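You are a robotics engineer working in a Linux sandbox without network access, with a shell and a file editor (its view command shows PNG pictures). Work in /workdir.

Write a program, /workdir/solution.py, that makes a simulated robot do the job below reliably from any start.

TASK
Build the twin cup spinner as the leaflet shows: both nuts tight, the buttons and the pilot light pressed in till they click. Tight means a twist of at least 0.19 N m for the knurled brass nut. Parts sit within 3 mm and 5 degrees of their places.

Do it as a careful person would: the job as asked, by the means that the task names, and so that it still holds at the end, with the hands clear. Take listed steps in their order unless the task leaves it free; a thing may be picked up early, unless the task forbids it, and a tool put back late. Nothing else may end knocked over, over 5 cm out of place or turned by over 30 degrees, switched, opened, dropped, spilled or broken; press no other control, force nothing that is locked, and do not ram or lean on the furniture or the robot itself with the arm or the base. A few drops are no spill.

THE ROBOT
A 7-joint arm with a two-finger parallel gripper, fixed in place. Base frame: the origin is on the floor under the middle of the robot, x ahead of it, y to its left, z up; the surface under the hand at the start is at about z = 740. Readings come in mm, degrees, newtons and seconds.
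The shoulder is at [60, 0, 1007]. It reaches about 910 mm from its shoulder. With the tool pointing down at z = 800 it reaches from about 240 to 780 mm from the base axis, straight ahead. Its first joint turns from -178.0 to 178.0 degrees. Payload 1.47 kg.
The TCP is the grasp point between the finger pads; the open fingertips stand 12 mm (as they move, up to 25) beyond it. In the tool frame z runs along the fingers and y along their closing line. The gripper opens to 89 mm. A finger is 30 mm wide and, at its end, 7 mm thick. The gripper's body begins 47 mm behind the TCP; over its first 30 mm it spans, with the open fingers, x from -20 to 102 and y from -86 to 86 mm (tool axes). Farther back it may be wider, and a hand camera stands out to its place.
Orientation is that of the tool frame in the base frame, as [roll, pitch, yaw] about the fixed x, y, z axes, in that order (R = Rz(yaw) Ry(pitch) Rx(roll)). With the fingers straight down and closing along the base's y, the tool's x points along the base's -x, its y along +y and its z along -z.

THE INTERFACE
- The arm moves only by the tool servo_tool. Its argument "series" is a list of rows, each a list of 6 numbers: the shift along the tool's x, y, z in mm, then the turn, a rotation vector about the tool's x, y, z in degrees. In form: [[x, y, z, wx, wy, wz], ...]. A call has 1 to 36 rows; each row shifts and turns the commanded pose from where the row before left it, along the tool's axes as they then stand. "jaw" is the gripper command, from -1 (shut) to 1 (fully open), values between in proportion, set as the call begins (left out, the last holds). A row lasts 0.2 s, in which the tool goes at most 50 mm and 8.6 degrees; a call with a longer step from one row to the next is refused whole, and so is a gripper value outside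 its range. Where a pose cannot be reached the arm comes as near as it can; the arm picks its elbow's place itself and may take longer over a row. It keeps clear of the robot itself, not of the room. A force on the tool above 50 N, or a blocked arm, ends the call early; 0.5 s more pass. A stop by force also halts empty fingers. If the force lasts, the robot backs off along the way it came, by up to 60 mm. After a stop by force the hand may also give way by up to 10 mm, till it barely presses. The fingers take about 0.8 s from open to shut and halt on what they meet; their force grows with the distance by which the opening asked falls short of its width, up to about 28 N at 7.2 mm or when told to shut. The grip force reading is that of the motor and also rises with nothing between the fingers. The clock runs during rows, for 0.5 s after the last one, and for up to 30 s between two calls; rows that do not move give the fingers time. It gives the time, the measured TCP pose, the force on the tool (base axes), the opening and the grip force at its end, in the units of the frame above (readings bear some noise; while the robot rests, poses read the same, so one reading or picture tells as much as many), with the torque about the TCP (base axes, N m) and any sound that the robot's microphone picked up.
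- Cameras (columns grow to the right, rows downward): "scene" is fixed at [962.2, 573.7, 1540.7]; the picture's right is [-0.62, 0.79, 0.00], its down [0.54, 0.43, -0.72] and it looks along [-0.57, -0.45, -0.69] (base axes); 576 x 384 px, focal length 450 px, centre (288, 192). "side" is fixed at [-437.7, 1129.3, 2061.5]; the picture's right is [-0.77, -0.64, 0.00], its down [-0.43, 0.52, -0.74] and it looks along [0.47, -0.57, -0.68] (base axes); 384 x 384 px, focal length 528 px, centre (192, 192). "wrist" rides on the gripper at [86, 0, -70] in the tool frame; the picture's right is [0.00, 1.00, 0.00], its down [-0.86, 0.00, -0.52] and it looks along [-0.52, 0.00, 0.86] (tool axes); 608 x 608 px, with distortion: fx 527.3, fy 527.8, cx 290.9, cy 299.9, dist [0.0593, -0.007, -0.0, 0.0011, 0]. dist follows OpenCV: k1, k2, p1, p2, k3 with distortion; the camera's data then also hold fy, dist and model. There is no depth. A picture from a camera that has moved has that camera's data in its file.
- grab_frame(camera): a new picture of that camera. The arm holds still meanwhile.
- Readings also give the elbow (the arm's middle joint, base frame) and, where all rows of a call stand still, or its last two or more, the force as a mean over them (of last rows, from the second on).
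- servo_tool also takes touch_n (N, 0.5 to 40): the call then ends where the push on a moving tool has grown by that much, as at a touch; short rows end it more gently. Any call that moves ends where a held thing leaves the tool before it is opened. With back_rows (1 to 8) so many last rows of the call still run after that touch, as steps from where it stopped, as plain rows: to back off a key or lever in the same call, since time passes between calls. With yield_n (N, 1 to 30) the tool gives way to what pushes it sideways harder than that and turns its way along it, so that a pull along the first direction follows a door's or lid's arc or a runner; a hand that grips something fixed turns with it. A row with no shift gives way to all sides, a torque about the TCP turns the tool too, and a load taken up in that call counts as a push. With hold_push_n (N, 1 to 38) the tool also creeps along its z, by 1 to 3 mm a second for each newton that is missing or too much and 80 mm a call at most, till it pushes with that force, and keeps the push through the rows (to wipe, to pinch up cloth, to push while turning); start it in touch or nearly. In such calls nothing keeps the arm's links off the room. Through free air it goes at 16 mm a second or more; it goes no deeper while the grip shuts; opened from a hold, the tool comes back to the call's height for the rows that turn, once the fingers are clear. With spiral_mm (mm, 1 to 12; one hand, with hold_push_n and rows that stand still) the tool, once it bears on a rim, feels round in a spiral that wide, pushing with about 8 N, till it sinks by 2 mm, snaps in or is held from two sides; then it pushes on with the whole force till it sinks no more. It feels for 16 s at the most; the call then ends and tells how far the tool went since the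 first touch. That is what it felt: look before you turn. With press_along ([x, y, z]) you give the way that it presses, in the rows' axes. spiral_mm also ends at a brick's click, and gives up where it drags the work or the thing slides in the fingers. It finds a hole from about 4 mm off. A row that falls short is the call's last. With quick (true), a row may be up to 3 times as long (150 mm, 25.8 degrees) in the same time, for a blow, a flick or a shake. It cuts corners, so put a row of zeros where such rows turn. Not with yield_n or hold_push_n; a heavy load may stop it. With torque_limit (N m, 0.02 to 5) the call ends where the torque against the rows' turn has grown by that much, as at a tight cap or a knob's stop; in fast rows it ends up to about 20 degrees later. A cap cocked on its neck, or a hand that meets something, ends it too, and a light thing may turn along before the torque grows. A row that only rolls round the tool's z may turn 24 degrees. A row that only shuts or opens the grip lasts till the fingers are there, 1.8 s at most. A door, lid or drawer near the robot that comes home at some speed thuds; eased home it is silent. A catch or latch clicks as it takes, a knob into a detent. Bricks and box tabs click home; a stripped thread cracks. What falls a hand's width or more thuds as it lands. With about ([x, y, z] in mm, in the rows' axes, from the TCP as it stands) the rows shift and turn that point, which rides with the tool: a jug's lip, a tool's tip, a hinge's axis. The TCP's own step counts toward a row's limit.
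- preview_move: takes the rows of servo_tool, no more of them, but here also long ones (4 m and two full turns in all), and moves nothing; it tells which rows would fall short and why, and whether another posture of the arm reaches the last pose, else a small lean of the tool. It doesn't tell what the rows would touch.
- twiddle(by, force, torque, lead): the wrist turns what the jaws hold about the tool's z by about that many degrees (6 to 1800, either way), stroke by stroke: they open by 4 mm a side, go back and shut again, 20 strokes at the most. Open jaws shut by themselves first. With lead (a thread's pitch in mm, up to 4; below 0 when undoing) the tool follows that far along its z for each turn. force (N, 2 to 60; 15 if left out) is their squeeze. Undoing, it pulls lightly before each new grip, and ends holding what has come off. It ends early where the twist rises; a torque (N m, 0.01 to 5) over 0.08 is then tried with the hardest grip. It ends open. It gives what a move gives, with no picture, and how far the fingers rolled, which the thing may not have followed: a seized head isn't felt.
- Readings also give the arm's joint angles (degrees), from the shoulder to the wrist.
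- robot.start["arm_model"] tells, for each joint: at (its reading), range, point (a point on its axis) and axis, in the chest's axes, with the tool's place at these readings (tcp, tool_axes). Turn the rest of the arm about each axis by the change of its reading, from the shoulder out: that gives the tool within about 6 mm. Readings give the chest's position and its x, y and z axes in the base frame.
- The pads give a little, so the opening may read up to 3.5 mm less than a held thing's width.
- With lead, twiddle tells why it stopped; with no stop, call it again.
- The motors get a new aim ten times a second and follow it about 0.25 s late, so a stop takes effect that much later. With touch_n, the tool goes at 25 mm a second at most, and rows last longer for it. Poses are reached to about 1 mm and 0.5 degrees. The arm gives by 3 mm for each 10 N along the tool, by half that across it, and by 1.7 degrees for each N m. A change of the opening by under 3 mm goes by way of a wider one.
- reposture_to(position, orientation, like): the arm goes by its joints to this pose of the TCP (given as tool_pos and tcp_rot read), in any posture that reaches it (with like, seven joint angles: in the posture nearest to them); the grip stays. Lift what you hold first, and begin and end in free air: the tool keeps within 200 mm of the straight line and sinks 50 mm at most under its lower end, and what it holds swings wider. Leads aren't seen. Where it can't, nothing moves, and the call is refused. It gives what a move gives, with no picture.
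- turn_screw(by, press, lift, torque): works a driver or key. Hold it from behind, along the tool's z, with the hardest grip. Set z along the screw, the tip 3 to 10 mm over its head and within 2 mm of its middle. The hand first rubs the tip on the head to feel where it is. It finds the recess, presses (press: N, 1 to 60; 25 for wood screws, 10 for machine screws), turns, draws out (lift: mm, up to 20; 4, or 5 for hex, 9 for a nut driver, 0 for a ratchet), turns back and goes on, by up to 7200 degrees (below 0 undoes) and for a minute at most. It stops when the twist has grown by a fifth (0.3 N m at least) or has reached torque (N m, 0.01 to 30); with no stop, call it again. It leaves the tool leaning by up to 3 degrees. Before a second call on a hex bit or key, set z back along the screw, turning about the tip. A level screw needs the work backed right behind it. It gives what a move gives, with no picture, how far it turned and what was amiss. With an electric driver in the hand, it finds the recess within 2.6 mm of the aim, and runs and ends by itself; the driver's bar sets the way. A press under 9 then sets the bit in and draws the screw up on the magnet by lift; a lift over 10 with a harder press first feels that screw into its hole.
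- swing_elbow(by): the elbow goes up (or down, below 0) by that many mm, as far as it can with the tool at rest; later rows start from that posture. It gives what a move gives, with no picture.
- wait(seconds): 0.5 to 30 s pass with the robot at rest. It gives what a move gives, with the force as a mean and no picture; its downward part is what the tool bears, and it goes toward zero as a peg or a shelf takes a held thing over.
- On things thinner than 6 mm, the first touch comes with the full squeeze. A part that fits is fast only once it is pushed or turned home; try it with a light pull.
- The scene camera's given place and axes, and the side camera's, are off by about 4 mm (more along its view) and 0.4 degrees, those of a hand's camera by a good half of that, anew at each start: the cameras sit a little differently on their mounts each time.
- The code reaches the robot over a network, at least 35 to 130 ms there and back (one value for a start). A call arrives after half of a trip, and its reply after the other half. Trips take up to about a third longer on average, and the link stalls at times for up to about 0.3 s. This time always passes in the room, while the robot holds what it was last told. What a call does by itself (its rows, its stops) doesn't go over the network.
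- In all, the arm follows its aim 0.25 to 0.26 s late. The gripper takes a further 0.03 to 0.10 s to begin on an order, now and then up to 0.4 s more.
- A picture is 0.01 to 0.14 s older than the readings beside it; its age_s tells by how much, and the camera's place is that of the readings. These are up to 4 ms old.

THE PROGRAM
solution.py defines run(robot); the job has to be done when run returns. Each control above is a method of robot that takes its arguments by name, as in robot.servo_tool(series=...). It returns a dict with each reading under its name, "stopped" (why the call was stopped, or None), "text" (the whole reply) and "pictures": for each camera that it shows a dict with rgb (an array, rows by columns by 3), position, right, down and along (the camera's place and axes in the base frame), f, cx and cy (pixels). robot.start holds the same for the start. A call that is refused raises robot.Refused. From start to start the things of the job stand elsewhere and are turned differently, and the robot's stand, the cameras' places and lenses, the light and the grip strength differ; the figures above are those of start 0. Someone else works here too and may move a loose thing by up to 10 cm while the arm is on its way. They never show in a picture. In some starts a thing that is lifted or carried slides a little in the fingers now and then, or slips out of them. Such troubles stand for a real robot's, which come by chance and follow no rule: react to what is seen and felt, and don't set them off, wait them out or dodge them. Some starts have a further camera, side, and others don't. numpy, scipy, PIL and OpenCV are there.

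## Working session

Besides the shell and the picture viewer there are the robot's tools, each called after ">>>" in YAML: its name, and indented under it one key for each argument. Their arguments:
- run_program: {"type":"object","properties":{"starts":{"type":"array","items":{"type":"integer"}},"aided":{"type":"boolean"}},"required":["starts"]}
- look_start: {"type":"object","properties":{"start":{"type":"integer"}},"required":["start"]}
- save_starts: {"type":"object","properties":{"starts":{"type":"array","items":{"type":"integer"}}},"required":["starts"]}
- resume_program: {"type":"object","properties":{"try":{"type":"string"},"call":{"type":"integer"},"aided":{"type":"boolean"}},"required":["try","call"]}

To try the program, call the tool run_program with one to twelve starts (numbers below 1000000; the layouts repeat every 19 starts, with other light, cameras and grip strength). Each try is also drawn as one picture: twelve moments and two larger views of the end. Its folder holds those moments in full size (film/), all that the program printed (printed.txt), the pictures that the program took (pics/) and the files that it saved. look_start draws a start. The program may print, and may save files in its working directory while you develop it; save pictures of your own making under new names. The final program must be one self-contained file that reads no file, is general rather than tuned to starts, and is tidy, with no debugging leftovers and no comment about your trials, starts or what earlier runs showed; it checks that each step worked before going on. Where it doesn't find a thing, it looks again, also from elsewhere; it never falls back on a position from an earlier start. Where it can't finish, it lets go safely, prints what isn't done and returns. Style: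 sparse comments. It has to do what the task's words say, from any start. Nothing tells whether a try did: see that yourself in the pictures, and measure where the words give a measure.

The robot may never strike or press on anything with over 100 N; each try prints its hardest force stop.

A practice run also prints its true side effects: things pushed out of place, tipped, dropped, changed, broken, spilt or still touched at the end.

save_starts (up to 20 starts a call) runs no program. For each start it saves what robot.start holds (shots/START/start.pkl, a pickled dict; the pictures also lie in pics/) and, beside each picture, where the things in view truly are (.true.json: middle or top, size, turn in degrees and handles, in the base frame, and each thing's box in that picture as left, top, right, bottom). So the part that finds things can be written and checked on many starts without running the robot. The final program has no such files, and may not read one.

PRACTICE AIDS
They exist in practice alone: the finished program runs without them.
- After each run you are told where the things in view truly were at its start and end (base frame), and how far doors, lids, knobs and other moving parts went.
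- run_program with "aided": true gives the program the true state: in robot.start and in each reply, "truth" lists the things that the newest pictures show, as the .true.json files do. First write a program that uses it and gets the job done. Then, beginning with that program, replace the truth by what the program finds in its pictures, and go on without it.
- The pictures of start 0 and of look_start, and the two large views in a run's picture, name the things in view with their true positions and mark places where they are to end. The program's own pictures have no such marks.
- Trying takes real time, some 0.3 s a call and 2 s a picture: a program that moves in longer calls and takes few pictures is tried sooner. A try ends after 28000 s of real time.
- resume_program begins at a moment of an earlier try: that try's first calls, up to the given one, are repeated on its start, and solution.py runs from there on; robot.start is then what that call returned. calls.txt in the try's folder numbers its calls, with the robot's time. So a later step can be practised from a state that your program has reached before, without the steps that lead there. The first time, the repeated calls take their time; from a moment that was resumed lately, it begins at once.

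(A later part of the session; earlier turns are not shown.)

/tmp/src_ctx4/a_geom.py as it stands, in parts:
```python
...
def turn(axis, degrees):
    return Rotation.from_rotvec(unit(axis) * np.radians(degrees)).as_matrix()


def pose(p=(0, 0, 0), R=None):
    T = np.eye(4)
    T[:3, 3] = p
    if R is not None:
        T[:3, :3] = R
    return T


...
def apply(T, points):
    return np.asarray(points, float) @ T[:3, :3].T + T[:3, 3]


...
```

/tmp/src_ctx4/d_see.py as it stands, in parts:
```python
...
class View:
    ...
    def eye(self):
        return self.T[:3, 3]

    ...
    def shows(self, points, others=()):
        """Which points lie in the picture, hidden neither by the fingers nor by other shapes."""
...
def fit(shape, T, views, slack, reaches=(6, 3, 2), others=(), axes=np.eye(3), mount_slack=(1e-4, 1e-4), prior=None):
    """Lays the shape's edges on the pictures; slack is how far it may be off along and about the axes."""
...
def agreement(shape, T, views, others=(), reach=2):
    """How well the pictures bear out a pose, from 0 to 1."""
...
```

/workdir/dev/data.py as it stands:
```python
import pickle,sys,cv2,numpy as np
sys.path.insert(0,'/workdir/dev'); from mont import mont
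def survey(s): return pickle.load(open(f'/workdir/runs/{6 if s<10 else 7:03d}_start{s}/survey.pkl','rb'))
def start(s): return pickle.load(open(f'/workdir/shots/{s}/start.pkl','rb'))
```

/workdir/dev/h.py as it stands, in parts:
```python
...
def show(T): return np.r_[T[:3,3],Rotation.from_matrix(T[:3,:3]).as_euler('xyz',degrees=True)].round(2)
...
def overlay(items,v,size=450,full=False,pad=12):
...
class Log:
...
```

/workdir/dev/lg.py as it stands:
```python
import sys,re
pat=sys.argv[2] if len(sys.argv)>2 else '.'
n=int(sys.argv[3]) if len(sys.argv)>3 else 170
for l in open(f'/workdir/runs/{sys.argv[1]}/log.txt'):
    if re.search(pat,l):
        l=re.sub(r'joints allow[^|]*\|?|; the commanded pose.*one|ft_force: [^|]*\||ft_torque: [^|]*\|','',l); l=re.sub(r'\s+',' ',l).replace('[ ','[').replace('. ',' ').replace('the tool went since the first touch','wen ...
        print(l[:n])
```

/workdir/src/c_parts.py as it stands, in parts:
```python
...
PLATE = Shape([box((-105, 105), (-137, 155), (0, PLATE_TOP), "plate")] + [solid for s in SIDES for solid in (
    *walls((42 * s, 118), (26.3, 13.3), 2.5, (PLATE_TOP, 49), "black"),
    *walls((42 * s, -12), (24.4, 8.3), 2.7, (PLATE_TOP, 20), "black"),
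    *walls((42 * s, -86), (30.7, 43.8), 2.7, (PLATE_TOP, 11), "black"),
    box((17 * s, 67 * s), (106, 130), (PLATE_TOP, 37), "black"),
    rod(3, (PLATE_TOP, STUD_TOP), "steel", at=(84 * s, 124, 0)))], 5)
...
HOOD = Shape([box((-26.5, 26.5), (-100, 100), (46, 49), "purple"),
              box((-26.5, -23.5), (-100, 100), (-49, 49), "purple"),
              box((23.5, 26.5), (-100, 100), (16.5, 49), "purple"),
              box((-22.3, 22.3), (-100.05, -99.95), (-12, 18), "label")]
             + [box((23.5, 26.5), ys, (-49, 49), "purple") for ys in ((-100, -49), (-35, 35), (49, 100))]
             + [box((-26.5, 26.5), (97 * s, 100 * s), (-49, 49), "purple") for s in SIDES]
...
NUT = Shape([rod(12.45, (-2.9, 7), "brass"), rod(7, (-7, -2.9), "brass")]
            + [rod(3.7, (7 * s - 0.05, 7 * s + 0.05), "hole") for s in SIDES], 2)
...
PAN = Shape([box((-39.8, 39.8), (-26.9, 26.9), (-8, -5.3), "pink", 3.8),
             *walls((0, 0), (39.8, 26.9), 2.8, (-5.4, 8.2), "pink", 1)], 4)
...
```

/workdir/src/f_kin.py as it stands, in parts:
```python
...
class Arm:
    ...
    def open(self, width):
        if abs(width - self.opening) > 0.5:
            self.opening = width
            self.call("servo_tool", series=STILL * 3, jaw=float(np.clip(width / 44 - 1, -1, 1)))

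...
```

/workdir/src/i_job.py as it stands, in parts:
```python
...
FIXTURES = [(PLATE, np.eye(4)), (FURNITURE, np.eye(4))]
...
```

View /workdir/runs/013_start1/film.png

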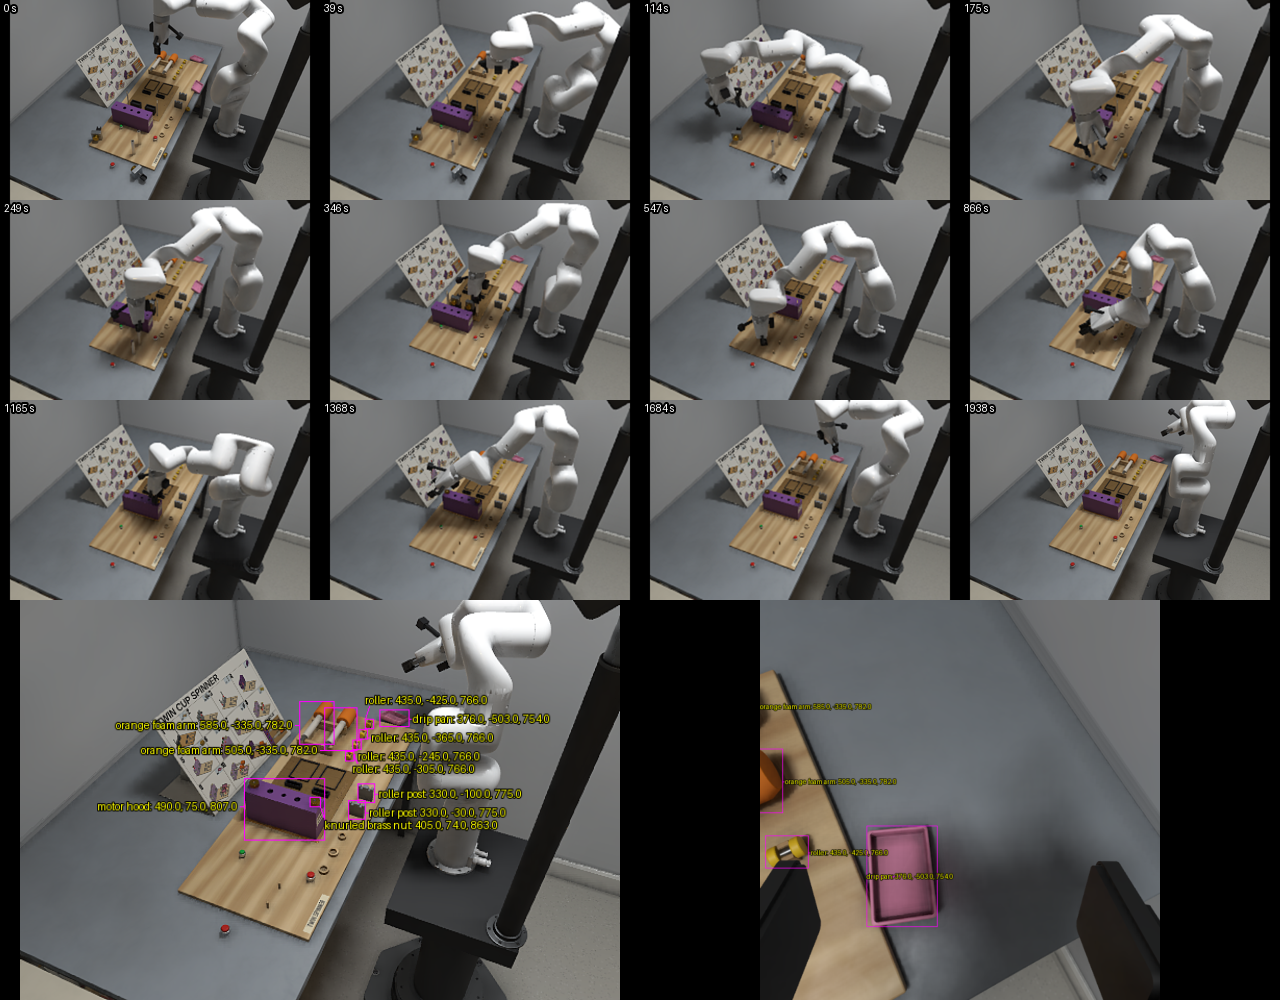

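```bash
cd /workdir && ls runs/013_start1 runs/013_start1/film; sed -n '420,431p' runs/013_start1/calls.txt | cut -c1-250; for r in 011_start0 012_start10 012_start16 012_start17 013_start1 013_start3 013_start11; do echo $r; python3 dev/lg.py $r '\] nut |\] twiddle' 200; done
python3 - <<'E'
import cv2,glob,numpy as np
f=sorted(glob.glob('/workdir/runs/013_start1/film/*'))
ims=[cv2.imread(x) for x in f[6:10]]
print([i.shape for i in ims])
cv2.imwrite('/tmp/a.png',np.vstack([np.hstack(ims[:2]),np.hstack(ims[2:4])]))
E
```

```text
runs/013_start1:
calls.txt
film
film.png
log.pkl
log.txt
pics
printed.txt
solution.py

runs/013_start1/film:
00_0s.png
01_39s.png
02_114s.png
03_175s.png
04_249s.png
05_346s.png
06_547s.png
07_866s.png
08_1165s.png
09_1368s.png
10_1684s.png
11_1938s.png
420 939.8 s servo_tool
421 941.3 s servo_tool
422 942.9 s servo_tool
423 1014.5 s twiddle
424 1086.2 s twiddle
425 1165.0 s twiddle
426 1180.4 s twiddle
427 1182.0 s servo_tool
428 1184.0 s servo_tool
429 1185.3 s reposture_to
430 1187.1 s servo_tool
431 1188.2 s wait
011_start0
[280|603s] nut [-0.17 -0.29 0.1 ] 5.76 
[281|684s] twiddle [-0.17 -0.09 -2.4 ] mean force: [0.16, -0.29, -0.27] | width: 37.6 | fingers rolled: 1060.0 | strokes: 7 
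[282|766s] twiddle [-0.17 0.11 -4.5 ] mean force: [-0.18, 0.06, -0.09] | width: 37.6 | fingers rolled: 900.0 | strokes: 6 
[283|831s] twiddle [0.53 0.51 -5.4 ] mean force: [0.01, 0.25, 0.12] | width: 37.6 | fingers rolled: 229.0 | strokes: 5 | stopped: the twist at the wrist rose to the torque asked for 
[320|888s] nut [0.03 -0.02 -0.14] 5.92 
[321|977s] twiddle [-0.07 -0.62 -1.84] mean force: [0.16, -0.14, 0.03] | width: 38.1 | fingers rolled: 1060.0 | strokes: 7 
[322|1051s] twiddle [0.63 0.48 -4.54] mean force: [0.01, 0.01, 0.03] | width: 37.6 | fingers rolled: 900.0 | strokes: 6 
[323|1096s] twiddle [0.23 -0.22 -5.14] mean force: [0.13, 0.09, -0.18] | width: 37.6 | fingers rolled: 208.0 | strokes: 4 | stopped: the twist at the wrist rose to the torque asked for 
012_start10
[362|669s] nut [0.17 0.17 0.39] 5.64 
[363|790s] twiddle [84.24 124.24 137.08] mean force: [0.16, 0.03, 0.14] | width: 37.4 | fingers rolled: 1070.0 | strokes: 7 
[364|899s] twiddle [84.24 124.09 134.68] mean force: [-0.02, 0.11, 0.05] | width: 37.4 | fingers rolled: 890.0 | strokes: 6 
[365|971s] twiddle [83.96 124.09 133.28] mean force: [-0.03, 0.06, 0.16] | width: 36.7 | fingers rolled: 270.0 | strokes: 4 | stopped: it turns too hard, or the strokes slip, at about 0.28 N m 
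[387|1005s] nut [0.03 0.16 0.3 ] -0.37 
[388|1099s] twiddle [84.17 122.75 132.98] mean force: [-0.38, -0.07, -0.2] | width: 37.3 | fingers rolled: 890.0 | strokes: 6 
[389|1195s] twiddle [84.24 124.52 129.48] mean force: [-0.2, -0.06, 0.02] | width: 37.6 | fingers rolled: 670.0 | strokes: 6 | stopped: the twist at the wrist rose to the torque asked for 
[436|1282s] nut [-0.4 -0.2 0.01] 6.17 
[437|1403s] twiddle [-84.19 124.01 137.72] mean force: [-0.04, 0.04, 0.01] | width: 37.5 | fingers rolled: 1060.0 | strokes: 7 
[438|1514s] twiddle [-83.77 124.3 133.82] mean force: [0.2, 0.09, 0.2] | width: 37.5 | fingers rolled: 890.0 | strokes: 6 
[439|1569s] twiddle [-83.49 124.3 132.72] mean force: [0.13, -0.01, 0.03] | width: 36.9 | fingers rolled: 223.0 | strokes: 4 | stopped: the twist at the wrist rose to the torque asked for 
012_start16
[338|660s] nut [0.33 0.12 -0.65] 6.23 
[339|796s] twiddle [83.83 124.02 136.42] mean force: [0.15, 0.11, -0.06] | width: 37.5 | fingers rolled: 1060.0 | strokes: 7 
[340|907s] twiddle [83.63 124.32 133.72] mean force: [0.1, -0.12, 0.07] | width: 37.5 | fingers rolled: 900.0 | strokes: 6 
[341|1020s] twiddle [84.93 125.02 132.22] mean force: [-0.04, 0.12, -0.24] | width: 37.5 | fingers rolled: 420.0 | strokes: 8 
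[342|1128s] twiddle [84.03 124.22 132.82] mean force: [0.32, -0.05, 0.03] | width: 37.5 | fingers rolled: 381.0 | strokes: 8 | stopped: the twist at the wrist rose to the torque asked for 
[410|1259s] nut [0.23 0.14 -0.67] 5.94 
[411|1378s] twiddle [-84.17 123.84 136.52] mean force: [-0.02, -0.19, 0.02] | width: 37.7 | fingers rolled: 1060.0 | strokes: 7 
[412|1491s] twiddle [-84.37 123.54 134.12] mean force: [0.25, 0.13, -0.11] | width: 37.7 | fingers rolled: 900.0 | strokes: 6 
[413|1626s] twiddle [-84.07 123.44 132.82] mean force: [-0.16, 0.03, -0.03] | width: 37.7 | fingers rolled: 380.0 | strokes: 10 
[414|1670s] twiddle [-83.97 123.74 132.02] mean force: [-0.06, 0.11, -0.02] | width: 36.4 | fingers rolled: 119.0 | strokes: 5 | stopped: the twist at the wrist rose to the torque asked for 
012_start17
[362|728s] nut [-0.32 0.63 0.16] 6.11 
[363|855s] twiddle [82.83 124.2 137.21] mean force: [-0.13, 0.0, -0.01] | width: 37.6 | fingers rolled: 1070.0 | strokes: 7 
[364|976s] twiddle [82.9 124.13 136.11] mean force: [-0.13, -0.17, -0.01] | width: 37.6 | fingers rolled: 890.0 | strokes: 6 
[365|1043s] twiddle [83.33 124.7 135.21] mean force: [-0.01, 0.04, -0.15] | width: 37.6 | fingers rolled: 208.0 | strokes: 4 | stopped: the twist at the wrist rose to the torque asked for 
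[412|1117s] nut [-0.54 -0 -0.12] 6.20 
[413|1240s] twiddle [-84.47 124.35 138.52] mean force: [0.04, 0.03, 0.15] | width: 37.6 | fingers rolled: 1060.0 | strokes: 7 
[414|1365s] twiddle [-84.82 123.57 135.82] mean force: [0.14, 0.09, -0.04] | width: 37.6 | fingers rolled: 890.0 | strokes: 6 
[415|1429s] twiddle [-84.54 124.14 136.42] mean force: [0.08, -0.07, 0.08] | width: 37.6 | fingers rolled: 234.0 | strokes: 4 | stopped: the twist at the wrist rose to the torque asked for 
[442|1460s] nut [-0.47 0.06 0.14] -0.25 
[443|1484s] twiddle [-84.96 123.99 133.62] mean force: [-0.01, -0.08, -0.12] | width: 36.5 | fingers rolled: 2.0 | strokes: 2 | stopped: the twist at the wrist rose to the torque asked for 
013_start1
[323|779s] nut [0.39 0.26 0.08] 6.17 
[324|847s] twiddle [83.09 123.67 139.08] mean force: [-0.07, -0.1, 0.08] | width: 37.7 | fingers rolled: 1060.0 | strokes: 7 
[325|912s] twiddle [83.89 123.86 137.08] mean force: [-0.19, 0.2, -0.19] | width: 37.4 | fingers rolled: 900.0 | strokes: 6 
[326|977s] twiddle [83.79 123.76 136.68] mean force: [0.09, -0.22, -0.24] | width: 36.8 | fingers rolled: 424.0 | strokes: 8 | stopped: the twist at the wrist rose to the torque asked for 
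[349|995s] nut [-0.41 0.26 -0.13] -0.03 
[350|1016s] twiddle [83.19 124.16 133.48] mean force: [-0.06, 0.08, 0.08] | width: 37.4 | fingers rolled: 59.0 | strokes: 2 | stopped: the twist at the wrist rose to the torque asked for 
[424|1113s] nut [-0.01 -0.26 -0.22] 6.15 
[425|1177s] twiddle [-84.01 123.54 137.38] mean force: [0.36, -0.6, -0.18] | width: 37.7 | fingers rolled: 920.0 | strokes: 6 
[426|1261s] twiddle [-84.51 123.54 137.88] mean force: [0.04, -0.59, -0.44] | width: 37.0 | heard: thud, thud | fingers rolled: 910.0 | strokes: 6 
[427|1350s] twiddle [-83.71 122.34 140.08] mean force: [0.33, 0.69, -0.32] | width: 37.0 | fingers rolled: 479.0 | strokes: 8 
[428|1369s] twiddle [-83.81 123.14 143.18] mean force: [-4.95, -0.97, 7.99] | width: 0.0 | stops so far: 1, the hardest at 50 N | stopped: the force on the tool passed its limit at 50 N (the readings 
013_start3
[314|673s] nut [0.02 0.21 0 ] 5.81 
[315|743s] twiddle [83.59 124.06 136.86] mean force: [-0.02, 0.19, -0.02] | width: 37.5 | fingers rolled: 1070.0 | strokes: 7 
[316|821s] twiddle [83.95 124.28 135.66] mean force: [-0.14, 0.07, 0.18] | width: 37.5 | fingers rolled: 890.0 | strokes: 6 
[317|867s] twiddle [83.94 124.42 135.26] mean force: [-0.1, 0.04, 0.03] | width: 37.5 | fingers rolled: 207.0 | strokes: 4 | stopped: the twist at the wrist rose to the torque asked for 
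[394|944s] nut [0.71 0.5 -0.15] 6.06 
[395|996s] twiddle [-84.13 124.07 135.75] mean force: [0.14, 0.09, 0.08] | width: 37.3 | fingers rolled: 1050.0 | strokes: 7 
[396|1074s] twiddle [-84.13 124.35 133.25] mean force: [-0.07, -0.21, 0.17] | width: 37.3 | fingers rolled: 900.0 | strokes: 6 
[397|1121s] twiddle [-83.85 124.78 132.35] mean force: [0.02, -0.12, -0.08] | width: 37.3 | fingers rolled: 208.0 | strokes: 5 | stopped: the twist at the wrist rose to the torque asked for 
013_start11
[392|760s] nut [0.33 0.1 0.45] 6.30 
[769|1545s] nut [0.33 -0.52 0.59] 6.36 
[770|1635s] twiddle [-82.47 123.83 137.19] mean force: [0.13, 0.15, -0.2] | width: 37.5 | fingers rolled: 1090.0 | strokes: 7 
[771|1727s] twiddle [-82.75 123.55 135.09] mean force: [-0.14, 0.23, 0.09] | width: 37.5 | fingers rolled: 900.0 | strokes: 6 
[772|1787s] twiddle [-82.89 123.69 134.09] mean force: [-0.1, -0.09, 0.04] | width: 37.5 | fingers rolled: 284.0 | strokes: 4 | stopped: the twist at the wrist rose to the torque asked for 
[(400, 640, 3), (400, 640, 3), (400, 640, 3), (400, 640, 3)]
```

View /tmp/a.png

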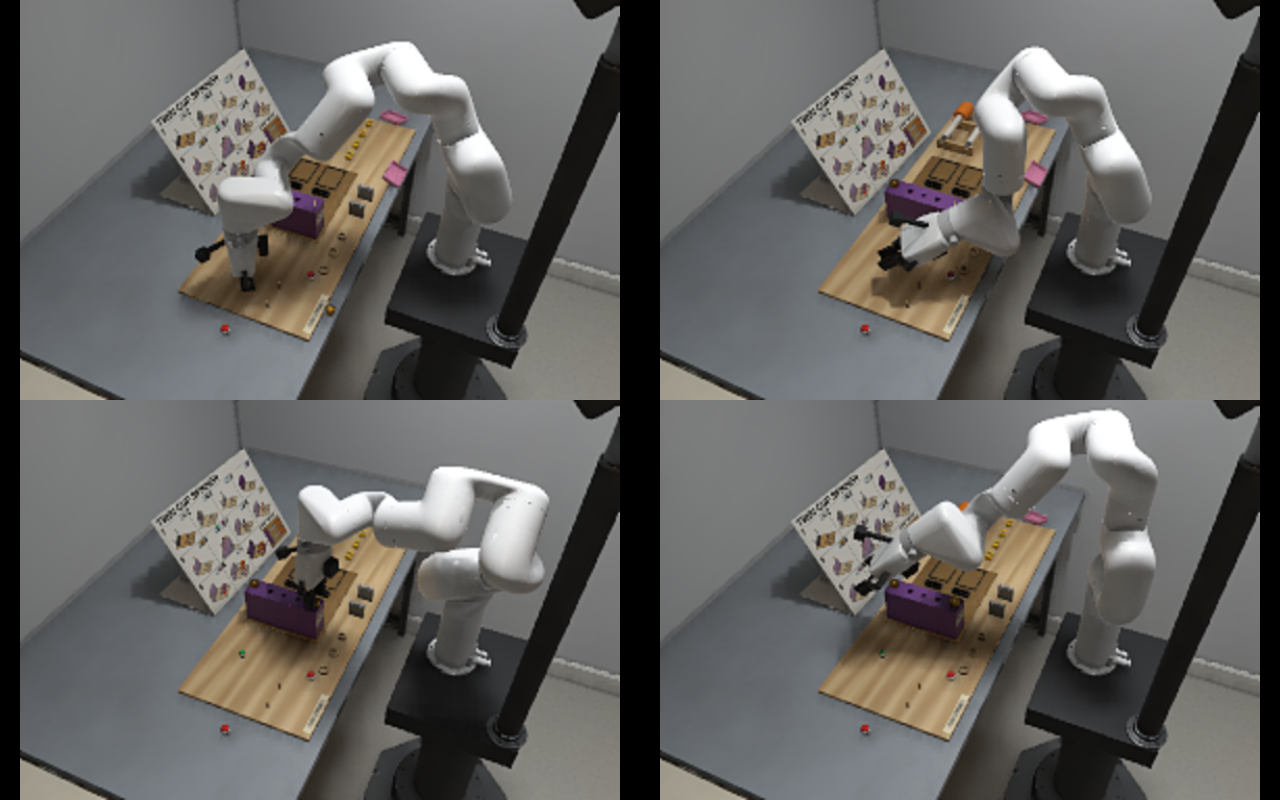

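```bash
cd /workdir && export OMP_NUM_THREADS=1 OPENBLAS_NUM_THREADS=1 && python3 - <<'E'
exec(open('/workdir/dev/h.py').read())
f=sorted(glob.glob('/workdir/runs/013_start1/film/*'))
ims=[cv2.resize(cv2.imread(x)[155:195,376:416],(160,160),interpolation=cv2.INTER_CUBIC) for x in f[:8]]
for x in f[:9]:
    im=cv2.imread(x)[150:200,370:425].astype(int); m=(im[...,2]-im[...,1]>25)&(im[...,0]-im[...,1]>5); print(x[-12:],m.sum(),np.argwhere(m).mean(0) if m.any() else 0)
L=Log('013_start1')
T=pose((-84,124,111))
row=[overlay([(NUT,T)],L.v(i),320,pad=25) for i in (75,76,77,79)]
row2=[overlay([(NUT,pose((84,124,111)))],L.v(i),320,pad=25) for i in (62,63)]+[overlay([(PLATE,np.eye(4)),(HOOD,pose((0,124,55),turn(Z,-90)))],L.v(i),320,full=True) for i in (75,76)]
cv2.imwrite('/tmp/a.png',np.vstack([np.hstack(ims),np.hstack(row),np.hstack(row2)]))
for i in range(len(L.d['views']))[:80]:
    v=L.v(i); P=pose((-204,-177,7),turn(Z,-89))
    if v.shows(apply(P,PAN.edge)).mean()>.7:
        P=fit(PAN,P,[v],(4,4,.5,3,3,4),(12,8,4,2),FIXTURES); print(i,show(P),round(agreement(PAN,P,[v],FIXTURES),2))
E
```

```text
lm/00_0s.png 392 [23.3  24.67]
m/01_39s.png 389 [23.28 24.91]
/02_114s.png 388 [23.3  24.93]
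/03_175s.png 398 [23.43 25.08]
/04_249s.png 402 [23.38 25.16]
/05_346s.png 400 [23.38 25.18]
/06_547s.png 399 [23.54 25.34]
/07_866s.png 388 [23.53 25.61]
08_1165s.png 0 0
2 [-201.58 -176.3     6.92   -2.22   -0.67  -89.96] 0.12
8 [-203.81 -175.78    6.95    0.66   -0.92  -91.47] 0.39
9 [-201.75 -176.8     7.04   -1.62   -0.09  -89.32] 0.53
12 [-201.87 -176.9     6.96    1.63    0.16  -87.63] 0.28
37 [-202.23 -175.99    6.94   -2.55   -0.6   -89.49] 0.1
78 [-205.99 -176.99    7.02    0.39    0.11  -88.48] 0.0
```

View /tmp/a.png

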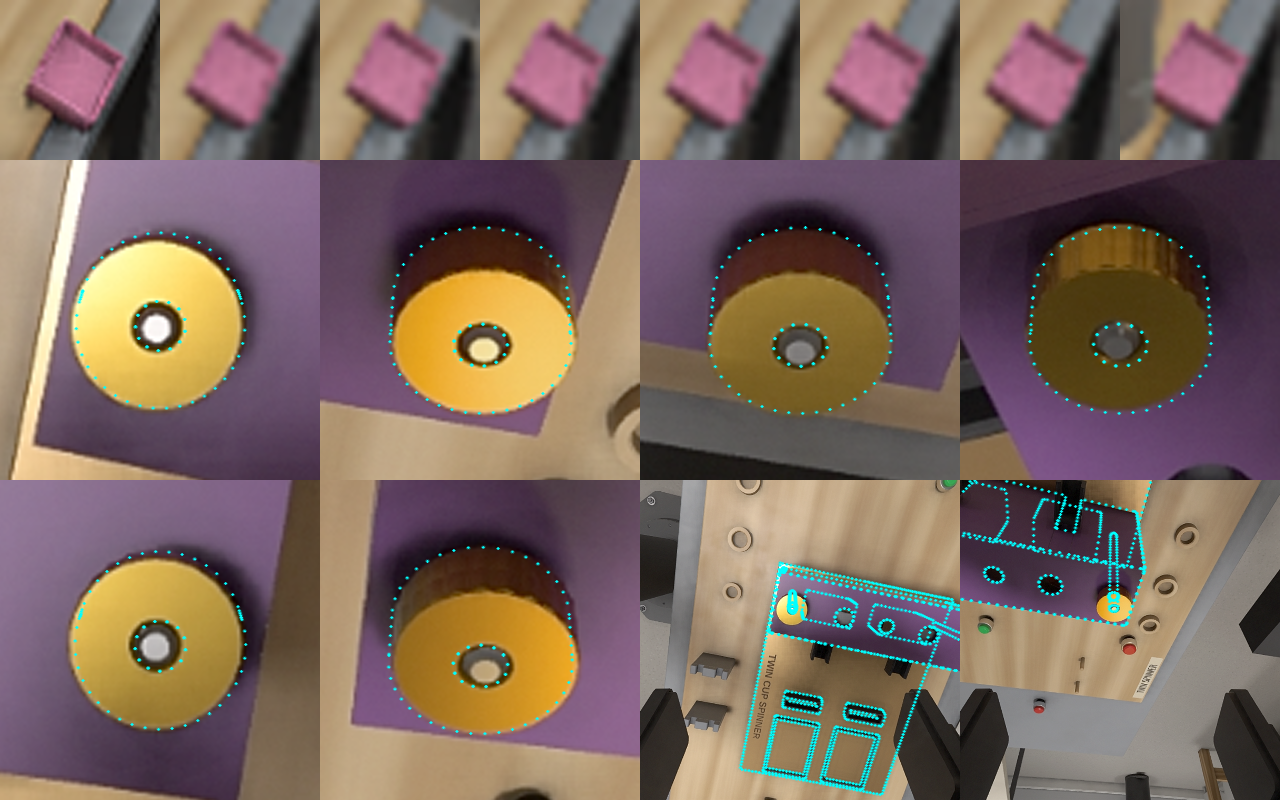

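```bash
cd /workdir && python3 dev/lg.py 013_start11 . 175 | awk -F'[[|]' '$2>=290 && $2<=800' | grep -v "wind [0-9] \|wind 1[0-9] \|twiddle"
```

```text
[292|631s] placed hood [0.68 -0.33 -0.03] [0.76 0.24] 0.82 [65] 
[292|631s] ==== place 5 nut robot time 499.10 [61.6, 36.0, 4.9, 77.6, -3.6, 66.6, -157.8] 
[303|643s] inspect nut [151 296.7 -2.1 -14 -25.8 -145.4] 0.55 11.06 [66, 67] 
[303|644s] plan nut False [144.9 297.1 20.4 177.6 -45.9 3.6] [-141.5 -223.2 28.7 -172.2 -60.3 -22.2] 25.20 35.20 10.00 
[307|648s] pregrasp [0.2 -0 0 0 0 0 ] 0.75 [68] 
[309|651s] closed 24.70 25.20 [-0.7 0.1 -0 0 0.1 -0.1] [-0.3, -0.7, -0.7] 
[310|653s] !! servo_tool width: 0.0 | stopped in row 8: the held thing left the tool 
[310|653s] TROUBLE stopped in row 8: the held thing left the tool 
[326|668s] spot nut [((0.81), [150.0, 295.0, -2.0])] 
[326|668s] ==== place 5 nut robot time 551.80 [71.1, 20.6, 1.2, 110.6, -1.8, 0.7, 1.1] 
[332|673s] inspect nut [149.3 295.8 -1.6 4.4 -31.6 174.8] 0.52 99.00 [73, 74] 
[332|674s] plan nut False [144.6 293.3 21.1 -174.3 -43.2 6 ] [-141.5 -223.2 28.7 -172.2 -60.3 -22.2] 25.20 35.20 10.00 
[338|680s] pregrasp [-0.4 0 -0.1 0 0 0 ] 0.74 [75] 
[340|683s] closed 23.90 25.20 [0.2 0.9 -0.1 0 0.1 0.2] [-0.1, -0.3, 0.1] 
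[343|688s] inhand [-0 1.4 -0.1] [-0.23 -0.24 -0.12] 0.69 23.90 [76] 
[348|699s] inhand [-0 1.3 -0 ] [-0.78 -0.06 -0.46] 0.61 23.90 [77] 
[358|710s] lower [0.66 0.06 2.61] [-0.3, 1.2, 0.7] True 
[360|712s] ==== place 5 nut robot time 600.50 [32.0, 32.2, -6.9, 162.9, -7.1, -73.2, 6.8] 
[367|718s] inspect nut [-129.8 -223.7 7.1 -0 0 154.3] 0.76 12.69 [78, 79] 
[367|720s] plan nut True [-130 -223.6 29.2 -180 -15 -10.7] [83.8 123.9 133.1 180 -15 15 ] 25.20 43.20 5.00 
[371|724s] pregrasp [-0 0.2 0.1 -0 -0 0 ] 0.73 [80] 
[373|728s] closed 25.00 25.20 [-0.5 -0.4 -1.3 -0.1 0.2 -0.1] [0.1, 0.8, 0.7] 
[376|733s] inhand [-0 -0.5 -0 ] [-0.04 -0.23 -0.24] 0.65 25.00 [81] 
[380|739s] inhand [-0 0.1 -0 ] [0.01 -0.08 -0.01] 0.59 25.00 [82] 
[383|747s] lower [-0.19 0.29 6.3 ] [-0.8, 0.4, 0.1] True 
[392|760s] nut [0.33 0.1 0.45] 6.30 
[476|1081s] wind 20 [78.47 127.14 134.66] width: 24.6 | 
[480|1098s] wind 21 [78.61 127.42 134.76] width: 24.6 | 
[484|1115s] wind 22 [78.68 127.21 133.16] width: 24.0 | 
[488|1126s] !! servo_tool width: 24.2 | stopped in row 6: the torque grew by the amount asked 
[488|1126s] wind 23 [80.17 117.95 133.97] width: 24.2 | stopped in row 6: the torque grew by the amount asked 
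[490|1127s] ==== place 6 nut robot time 944.70 [45.5, 43.0, 23.0, 69.2, -9.6, 57.1, -25.8] 
[498|1135s] inspect nut [-194.4 453.4 -4.8 180 0 -174.4] 0.80 16.09 [83, 84] 
[498|1137s] plan nut False [-199.4 442.4 15.2 180 -60 65.6] [-116 -216.9 30.7 180 15 30 ] 25.20 43.20 133 
[502|1142s] pregrasp [-0 -0 0.1 -0 0 -0 ] 0.76 [85] 
[504|1145s] closed 24.70 25.20 [-0.1 -0.4 0.2 0 -0.2 0.1] [0.2, 0.3, -0.9] 
[507|1150s] inhand [-0 0.7 -0 ] [0.01 -0.15 -0.03] 0.68 24.70 [86] 
[513|1162s] inhand [0 0.7 0 ] [0.2 -0.09 0.04] 0.59 24.30 [87] 
[516|1168s] lower [0.61 0.05 0.17] [-0.7, 1.3, 1.1] True 
[518|1170s] ==== place 6 nut robot time 1000.60 [35.7, 26.2, 0.1, 104.1, -11.6, 63.2, -32.7] 
[525|1176s] inspect nut [-126.9 -224.3 13 0.1 90 -148.9] 0.66 99.00 [88, 89] 
[525|1180s] plan nut False [-141.2 -232.9 29.2 -180 15 -149 ] [-141.5 -223.2 28.7 -172.2 -60.3 -22.2] 25.20 43.20 10.00 
[529|1183s] pregrasp [-0 -0 0 0.1 0 0 ] 0.82 [90] 
[531|1187s] closed 24.30 25.20 [-0.7 -0.2 0.4 -0.1 -0.1 -0.2] [-0.1, 0.3, 0.7] 
[534|1192s] inhand [-0 0.6 -0 ] [0.16 -0.21 0.18] 0.71 24.30 [91] 
[536|1194s] !! reposture_to width: 0.0 | stopped: the held thing left the tool 
[536|1194s] TROUBLE the held thing left the tool 
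[552|1208s] spot nut [((0.52), [-143.0, -224.0, 7.0])] 
[552|1208s] ==== place 6 nut robot time 1050.80 [26.5, 17.4, 2.7, 86.0, -0.7, 76.7, 0.4] 
[558|1215s] inspect nut [-143.3 -222.7 7.2 180 0 -178 ] 0.63 24.98 [96, 97] 
[558|1218s] plan nut False [-146 -234.5 27.2 180 -60 77 ] [-116 -216.9 30.7 180 15 30 ] 25.20 43.20 133 
[563|1224s] pregrasp [-0 -0.2 0 -0 0 -0 ] 0.78 [98] 
[565|1227s] closed 24.90 25.20 [0.4 -0.1 -0.4 -0 -0.1 0 ] [-0.7, 0.4, -0.1] 
[568|1232s] inhand [0 0 0.] [0.02 -0.18 -0.23] 0.50 24.90 [99] 
[573|1240s] inhand [-0 0.8 -0 ] [0.2 -0.05 -0.27] 0.63 24.90 [100] 
[583|1251s] lower [-0.24 0.29 0.46] [-0.3, -0.1, -0.5] True 
[585|1254s] ==== place 6 nut robot time 1103.50 [34.5, 25.6, 1.5, 104.9, -12.1, 62.4, -32.5] 
[592|1261s] inspect nut [-130.2 -218.4 13.3 29.8 -90 0 ] 0.62 99.00 [101, 102] 
[592|1265s] plan nut False [-145.9 -227.4 28.3 -180 -60 29.8] [-121.5 -229.9 29.9 180 15 -30 ] 25.20 43.20 10.00 
[597|1273s] pregrasp [0.3 -0 0.2 0.4 -0 -0 ] 0.84 [103] 
[599|1276s] closed 24.90 25.20 [1.4 0.1 -0.1 0 -0.1 -0 ] [1.0, -0.2, -0.6] 
[602|1280s] inhand [-0.1 0.1 0 ] [0.06 -0.08 0.07] 0.24 24.90 [104] 
[607|1288s] inhand [-0 0.1 0 ] [-0.05 -0.06 0.08] 0.18 24.90 [105] 
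[607|1288s] TROUBLE the nut is not in the fingers as it was 
[614|1301s] ==== place 6 nut robot time 1162.40 [4.7, 14.3, -1.4, 143.6, 95.0, 55.6, -154.4] 
[621|1306s] inspect nut [-129.3 -220.8 12.9 -179.8 90 29.4] 0.64 99.00 [106, 107] 
[621|1309s] plan nut False [-145.1 -229.6 27.9 -180 -60 29.2] [-120.1 -225 29.9 180 15 -0 ] 25.20 43.20 10.00 
[626|1314s] pregrasp [0.1 -0 0.1 0.3 0 0 ] 0.88 [108] 
[628|1317s] closed 24.60 25.20 [-0 -0.3 -0.3 0.1 0.2 0 ] [-0.6, 0.6, 0.9] 
[631|1322s] inhand [-0.1 -0 0 ] [-0.07 -0.13 0.01] 0.29 24.60 [109] 
[636|1330s] inhand [-0 0.1 0 ] [-0.01 -0.05 0.11] 0.14 24.60 [110] 
[636|1330s] TROUBLE the nut is not in the fingers as it was 
[643|1343s] ==== place 6 nut robot time 1213.60 [4.6, 14.7, -1.5, 143.5, 95.7, 55.6, -154.6] 
[650|1349s] inspect nut [-128.8 -220.8 12.3 -179.9 90 28.5] 0.64 99.00 [111, 112] 
[650|1353s] plan nut False [-144.7 -229.4 27.4 -180 -60 28.4] [-125.1 -233.5 29.9 180 15 -60 ] 25.20 43.20 10.00 
[655|1359s] pregrasp [0 0 0 -0.1 0 -0 ] 0.84 [113] 
[657|1363s] closed 24.20 25.20 [0.1 -0.3 0 0.3 -0 0.1] [0.9, -0.6, 0.1] 
[660|1369s] inhand [-0 0 0.] [-0.07 -0.1 -0.04] 0.28 24.20 [114] 
[662|1372s] refused [5.7, 14.6, 4.8, 140.9, 100.2, 50.9, -151.9] 
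[666|1381s] inhand [-0 0 0.] [-0 -0.06 -0.03] 0.19 24.20 [115] 
[666|1381s] TROUBLE the nut is not in the fingers as it was 
[669|1385s] refused [34.8, 24.3, -11.4, 109.8, 16.2, 59.2, 28.9] 
[674|1401s] ==== place 6 nut robot time 1267.60 [0.7, 14.8, 2.7, 143.6, 96.1, 54.4, -155.2] 
[681|1408s] inspect nut [-128.1 -221.6 12.4 -180 90 28.2] 0.66 99.00 [116, 117] 
[681|1412s] plan nut False [-144 -230.2 27.5 -180 -60 28.1] [-121.5 -220.1 29.9 180 15 30 ] 25.20 43.20 10.00 
[686|1419s] pregrasp [0 -0.1 0 0 0 0 ] 0.83 [118] 
[688|1423s] closed 24.00 25.20 [-0.2 0 -0 0 0.1 0 ] [-0.5, 0.2, -0.1] 
[691|1427s] inhand [-0 -0 0.] [-0.03 -0.09 -0.05] 0.28 24.00 [119] 
[696|1435s] inhand [0 10.4 -0 ] [-6.04 -0.02 8.9 ] 0.17 24.00 [120] 
[696|1435s] TROUBLE the nut is not in the fingers as it was 
[703|1448s] ==== place 6 nut robot time 1319.20 [4.2, 14.9, -0.9, 143.7, 97.0, 55.2, -155.4] 
[710|1454s] inspect nut [-128 -221.8 12.6 -179.9 90 29.1] 0.64 99.00 [121, 122] 
[710|1458s] plan nut False [-143.9 -230.6 27.6 -180 -60 29 ] [-130 -234.9 29.9 -180 15 -90 ] 25.20 43.20 10.00 
[715|1464s] pregrasp [0.1 0 0.1 0.1 0 0 ] 0.85 [123] 
[717|1467s] closed 24.30 25.20 [0.5 0.1 -0.6 -0.1 -0.1 -0.3] [-0.5, 0.3, 0.7] 
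[720|1471s] inhand [-0 0.2 0 ] [-0.72 -0.09 -0.63] 0.27 24.30 [124] 
[722|1473s] refused [7.4, 14.8, 3.0, 140.5, 100.1, 51.2, -152.0] 
[726|1482s] inhand [-0 15.5 -0 ] [-10.99 -0.02 15.65] 0.27 24.30 [125] 
[731|1491s] lower [-0.16 0.46 -4.46] [-0.4, 0.2, 0.1] False 
[733|1495s] ==== place 6 nut robot time 1370.60 [20.9, 29.7, -10.1, 102.4, 31.9, 70.1, 39.2] 
[740|1502s] inspect nut [-129.7 -241.8 7.2 -0 0 -43.9] 0.72 14.31 [126, 127] 
[740|1504s] plan nut True [-129.7 -241.8 28.6 180 0 -13.9] [-84 124 132.5 180 0 30 ] 25.20 43.20 0.00 
[744|1509s] pregrasp [0 -0.2 0.1 0 -0 -0 ] 0.84 [128] 
[746|1513s] closed 25.00 25.20 [-0.3 -0.1 1.1 0.2 0 -0 ] [-0.6, 0.2, 0.2] 
[749|1518s] inhand [0 0.1 0 ] [0.01 -0.18 -0.1 ] 0.72 25.00 [129] 
[753|1523s] inhand [0.1 0.1 0 ] [-0.02 -0.06 0.01] 0.59 25.00 [130] 
[760|1534s] lower [0.72 -0.22 6.36] [0.4, 0.4, 0.9] True 
[769|1545s] nut [0.33 -0.52 0.59] 6.36 
[774|1788s] ==== place 7 pilot light robot time 1591.10 [84.8, 19.7, -19.8, 99.6, 7.8, 61.9, 117.2] 
[782|1795s] inspect pilot light [-187.5 267.6 10.7 -0 0 5 ] 0.80 99.00 [131, 132] 
[782|1798s] plan pilot light True [-187.5 267.6 33.2 180 0 35 ] [0.7 123.5 129.6 180 0 15 ] 17 35.00 0.00 
[786|1802s] pregrasp [-0 -0.2 0.1 0 -0 0 ] 0.77 [133] 
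[788|1805s] closed 16.60 17 [-0.3 0.5 -0.3 0.2 0 -0 ] [0.1, -0.1, 0.0] 
[791|1809s] inhand [-0 -0.9 -0 ] [0.03 -0.22 -0.03] 0.69 16.60 [134] 
[795|1814s] inhand [-0.1 -0.6 -0 ] [-0.02 -0.05 -0.02] 0.58 16.60 [135] 
```

```bash
cd /workdir && export OMP_NUM_THREADS=1 OPENBLAS_NUM_THREADS=1 && python3 - <<'E'
exec(open('/workdir/dev/h.py').read())
L=Log('013_start11'); ims=[]
for t,k in L.ev:
    if k['views'][0] in (104,105,110,120,125) and len(k['views'])==1: ims.append(overlay([(NUT,k['T0'])],L.v(k['views'][0]),330,pad=30))
L=Log('013_start14')
for t,k in L.ev:
    if k['views']==[72]: ims.append(overlay([(NUT,k['T'])],L.v(72),330,pad=30))
cv2.imwrite('/tmp/a.png',np.vstack([np.hstack(ims[:3]),np.hstack(ims[3:])]))
E
cat src/d_see.py
```

```text
# ---------------------------------------------------------------- pictures

# stuff: hue, half its range, least chroma
TINTS = {"red": (8, 21, 0.5), "pink": (-18, 19, 0.28), "purple": (-47, 24, 0.28), "green": (145, 38, 0.35),
         "orange": (58, 10, 0.8), "yellow": (81, 12, 0.6), "brass": (83, 17, 0.56)}
WOOD = np.array([180, 153, 118])


def likeness(stuff, rgb):
    """How much colours look like a stuff, from 0 to 1; None for a stuff with no colour of its own."""
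    if stuff not in TINTS and stuff not in ("black", "grey", "white"):
        return None
    logs = np.log(rgb + 4)
    a, b = logs[..., 0] - logs[..., 1], logs[..., 1] - logs[..., 2]
    chroma, light = np.hypot(a, b), rgb[..., 1]
    if stuff in TINTS:
        hue, half, least = TINTS[stuff]
        off = np.abs(wrap(np.degrees(np.arctan2(b, a)) - hue))
        return ramp(off, half + 4, half - 4) * ramp(chroma, 0.8 * least, 1.2 * least)
    if stuff == "black":
        return ramp(light, 100, 60) * ramp(chroma, 0.7, 0.45)
    return ramp(chroma, 0.36, 0.22) * (ramp(light, 50, 100) if stuff == "white" else ramp(light, 190, 150))


def sample(image, uv):
    flat = np.ascontiguousarray(uv, np.float32).reshape(-1, uv.shape[-2], 2)
    out = cv2.remap(image, flat, None, cv2.INTER_LINEAR, borderMode=cv2.BORDER_REPLICATE)
    return out.reshape(uv.shape[:-1] + image.shape[2:])


class Camera:
    """What is known of the wrist camera: its mount, its colour gains and the work frame that it looks at."""

    def __init__(self, picture, tool):
        self.mount = inv(tool) @ pose(picture["position"], frame_yz(np.array(picture["down"]), picture["along"]))
        self.gain = np.ones(3, np.float32)
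        self.work = np.eye(4)


class View:
    def __init__(self, picture, camera, hand, width):
        self.rgb, self.camera, self.hand, self.fingers = picture["rgb"], camera, hand, fingers(round(width))
        self.focal = np.array([picture["f"], picture.get("fy", picture["f"])])
        self.centre = np.array([picture["cx"], picture["cy"]])
        self.dist = np.array(picture.get("dist", np.zeros(5)), float)
        self.size = np.array(self.rgb.shape[1::-1])
        self.smooth = cv2.GaussianBlur(self.rgb.astype(np.float32), (0, 0), 0.7)

    @property
    def tool(self):
        return inv(self.camera.work) @ self.hand

    @property
    def T(self):
        return self.tool @ self.camera.mount

    @property
    def eye(self):
        return self.T[:3, 3]

    def colours(self, uv):
        return sample(self.smooth, uv) * self.camera.gain

    def project(self, points):
        local = apply(inv(self.T), points)
        depth = np.maximum(local[..., 2], 5)
        x, y = np.clip(local[..., 0] / depth, -1.5, 1.5), np.clip(local[..., 1] / depth, -1.5, 1.5)
        k1, k2, p1, p2, k3 = self.dist
        r2 = x * x + y * y
        radial = 1 + r2 * (k1 + r2 * (k2 + r2 * k3))
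        return np.stack([x * radial + 2 * p1 * x * y + p2 * (r2 + 2 * x * x),
                         y * radial + 2 * p2 * x * y + p1 * (r2 + 2 * y * y)], -1) * self.focal + self.centre

    def rays(self, uv):
        K = np.array([[self.focal[0], 0, self.centre[0]], [0, self.focal[1], self.centre[1]], [0, 0, 1]])
        xy = cv2.undistortPoints(np.array(uv, float).reshape(-1, 1, 2), K, self.dist)[:, 0]
        return unit(np.column_stack([xy, np.ones(len(xy))])) @ self.T[:3, :3].T

    def at_height(self, uv, z):
        rays = self.rays(uv)
        return self.eye + rays * ((z - self.eye[2]) / np.minimum(rays[:, 2], -0.05))[:, None]

    def shows(self, points, others=()):
        """Which points lie in the picture, hidden neither by the fingers nor by other shapes."""
        uv, eye = self.project(points), self.eye
        seen = ((uv > 3) & (uv < self.size - 4)).all(1)
        if not seen.any():
            return seen
        middle = points[seen].mean(0)
        ray, spread = unit(middle - eye), norm(points[seen] - middle, axis=1).max()
        for shape, T in [(self.fingers, self.tool), *others]:
            if seen.any() and norm(np.cross(T[:3, 3] - eye, ray)) < shape.radius + spread:
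                back = inv(T)
                shrink = -0.3 if shape is self.fingers else 0.8
                seen[seen] = ~shape.hides(apply(back, eye), apply(back, points[seen]), shrink)
        return seen


Edges = collections.namedtuple("Edges", "points pixels normal offset worth sure")


def match(shape, T, view, reach, others):
    """Seeks the shape's edges in a picture, up to reach pixels across their run."""
    points, tangents, sides, _ = shape.outline(apply(inv(T), view.eye), 1 / view.focal[0])
    seen = view.shows(apply(T, points), others)
    if seen.sum() < 4:
        return None
    points, tangents, sides = points[seen], tangents[seen], sides[seen]
    uv = view.project(apply(T, points))
    along = unit(view.project(apply(T, points + 0.1 * tangents)) - uv)
    normal = along[:, ::-1] * (-1, 1)
    steps = np.arange(-reach - 2.5, reach + 2.6, 0.5)
    lines = uv[:, None] + steps[:, None] * normal[:, None]
    left, middle, right = view.colours(np.array([lines + k * along[:, None] for k in (-1.5, 0, 1.5)]))
    profile, steps = (left + middle + right) / 3, steps[4:-4]
    slope = profile[:, 5:-3] - profile[:, 3:-5]
    steep = norm(slope, axis=2)
    sure = (steep - 0.5 * norm((right - left)[:, 4:-4], axis=2) - 1) / (profile[:, 4:-4, 1] + 40)
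    sure = np.maximum(sure, 0) / (np.abs(sure) + 0.04)
    sure[:, 1:-1] *= (steep[:, 1:-1] >= steep[:, 2:]) & (steep[:, 1:-1] > steep[:, :-2])
    sure[:, [0, -1]] = 0
    dark = np.isin(sides, ("black", "hole"))
    sure[slope.sum(2) * (1.0 * dark[:, :1] - dark[:, 1:]) < 0] *= 0.2
    border = sides[:, 0] != sides[:, 1]
    for stuff in set(sides[border].flat):
        rows = border & (sides == stuff).any(1)
        like = likeness(stuff, profile[rows])
        if like is not None:
            first = sides[rows, :1] == stuff
            inner, outer = np.where(first, like[:, :-8], like[:, 8:]), np.where(first, like[:, 8:], like[:, :-8])
            trust = 0.75 if stuff in TINTS else 0.4
            outer *= ~(sides[rows] == "hole").any(1, keepdims=True) * (1 if stuff in TINTS else 0.3)
            sure[rows] *= (1 - trust * (1 - inner)) * (1 - 0.8 * trust * outer)
    row, k = np.arange(len(uv)), (sure * np.exp(-(steps / reach) ** 2)).argmax(1).clip(1, len(steps) - 2)
    a, b, c = steep[row, k - 1], steep[row, k], steep[row, k + 1]
    offset = steps[k] + np.clip(0.25 * (a - c) / np.minimum(a - 2 * b + c, -1e-6), -0.25, 0.25)
    return Edges(points, uv + offset[:, None] * normal, normal, offset, np.where(border, 1, 0.5), sure[row, k])


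def fit(shape, T, views, slack, reaches=(6, 3, 2), others=(), axes=np.eye(3), mount_slack=(1e-4, 1e-4), prior=None):
    """Lays the shape's edges on the pictures; slack is how far it may be off along and about the axes."""
    camera, prior = views[0].camera, T if prior is None else prior
    slack = np.r_[slack, np.repeat(mount_slack, 3)] * np.tile(np.repeat([1, np.pi / 180], 3), 2)
    mount = camera.mount
    for reach in reaches:
        found = [(view, match(shape, T, view, reach, others)) for view in views]
        for _ in range(3):
            moved = inv(mount) @ camera.mount
            H = np.diag(slack ** -2.0)
            g = H @ np.r_[(T[:3, 3] - prior[:3, 3]) @ axes, rotvec(T[:3, :3] @ prior[:3, :3].T) @ axes,
                          moved[:3, 3], rotvec(moved[:3, :3])]
            for view, edges in found:
                if edges is None:
                    continue
                points, pixels, normal, _, worth, sure = edges
                C, points = view.T, apply(T, points)
                miss = ((view.project(points) - pixels) * normal).sum(1)
                local = apply(inv(C), points)
                pull = np.column_stack([normal, -(normal * local[:, :2]).sum(1) / local[:, 2]])
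                pull *= view.focal[0] / local[:, 2:]
                force = pull @ C[:3, :3].T
                J = np.hstack([force @ axes, np.cross(points - T[:3, 3], force) @ axes, -pull, -np.cross(local, pull)])
                scale = max(0.7, reach / 2.5)
                weight = worth * sure / (scale ** 2 + miss ** 2) / 3
                H += J.T @ (J * weight[:, None])
                g += J.T @ (weight * miss)
            step = -np.linalg.solve(H, g)
            T = pose(T[:3, 3] + axes @ step[:3], Rotation.from_rotvec(axes @ step[3:6]).as_matrix() @ T[:3, :3])
            if mount_slack[0] > 0.01:
                camera.mount = camera.mount @ small_pose(step[6:])
    return T


def facing(shape, T, view):
    """The skin that faces the camera: points, their stuff and how large they look."""
    eye = apply(inv(T), view.eye)
    area = (unit(eye - shape.skin) * shape.normal).sum(1)
    front = area > 0.15
    front[front] = ~shape.hides(eye, shape.skin[front])
    return apply(T, shape.skin[front]), shape.stuff[shape.skin_of[front]], area[front] * (1.6 * shape.pitch) ** 2


def colouring(shape, colours, stuffs, area):
    """For each stuff, how much of its skin has a fitting colour, and how much shows."""
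    tally = {}
    for stuff in set(stuffs):
        rows = stuffs == stuff
        like = likeness(stuff, colours[rows])
        if like is None:
            foreign = [likeness(other, colours[rows]) for other in set(shape.stuff) & set(TINTS)]
            if stuff == "hole" or not foreign:
                continue
            like = 1 - 0.6 * np.max(foreign, 0)
        tally[stuff] = np.array([like @ area[rows], area[rows].sum()])
    return tally


def blend(tallies):
    sums = [sum(tally.get(stuff, 0) for tally in tallies) for stuff in set().union(*tallies)]
    return np.average([good / total for good, total in sums], weights=[total ** 0.5 for _, total in sums]) if sums else 1.0


def hits(edges, reach):
    return np.minimum(1, 1.5 * edges.sure) * np.exp(-(1.2 * edges.offset / reach) ** 2)


def agreement(shape, T, views, others=(), reach=2):
    """How well the pictures bear out a pose, from 0 to 1."""
    found, expected, tallies = 0.0, 3.0, []
    for view in views:
        edges = match(shape, T, view, reach, others)
        if edges is None:
            continue
        parallel = (edges.normal @ edges.normal.T) ** 40 @ edges.worth
        found += np.average(hits(edges, reach), weights=edges.worth / np.sqrt(parallel)) * edges.worth.sum()
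        expected += edges.worth.sum()
        points, stuffs, area = facing(shape, T, view)
        seen = view.shows(points, others)
        if seen.any():
            tallies.append(colouring(shape, view.colours(view.project(points[seen])), stuffs[seen], area[seen]))
    return found / expected * blend(tallies)


def duel(shape, poses, views, others):
    """By how many edge points the first of two poses beats the second, where their outlines differ."""
    lead = 0.0
    for view in views:
        both = [match(shape, T, view, 3, others) for T in poses]
        if all(both):
            a, b = (view.project(apply(T, edges.points)) for T, edges in zip(poses, both))
            span = 0.8 * shape.pitch * view.focal[0] / norm(poses[0][:3, 3] - view.eye)
            for sign, edges, apart in ((1, both[0], b - a[:, None]), (-1, both[1], a - b[:, None])):
                shared = (np.abs(apart @ edges.normal[..., None])[..., 0] < 2) & (norm(apart, axis=2) < span + 2)
                lead += sign * (hits(edges, 3) - 0.3 * edges.worth ** 0.5)[~shared.any(1)].sum()
    return lead
```

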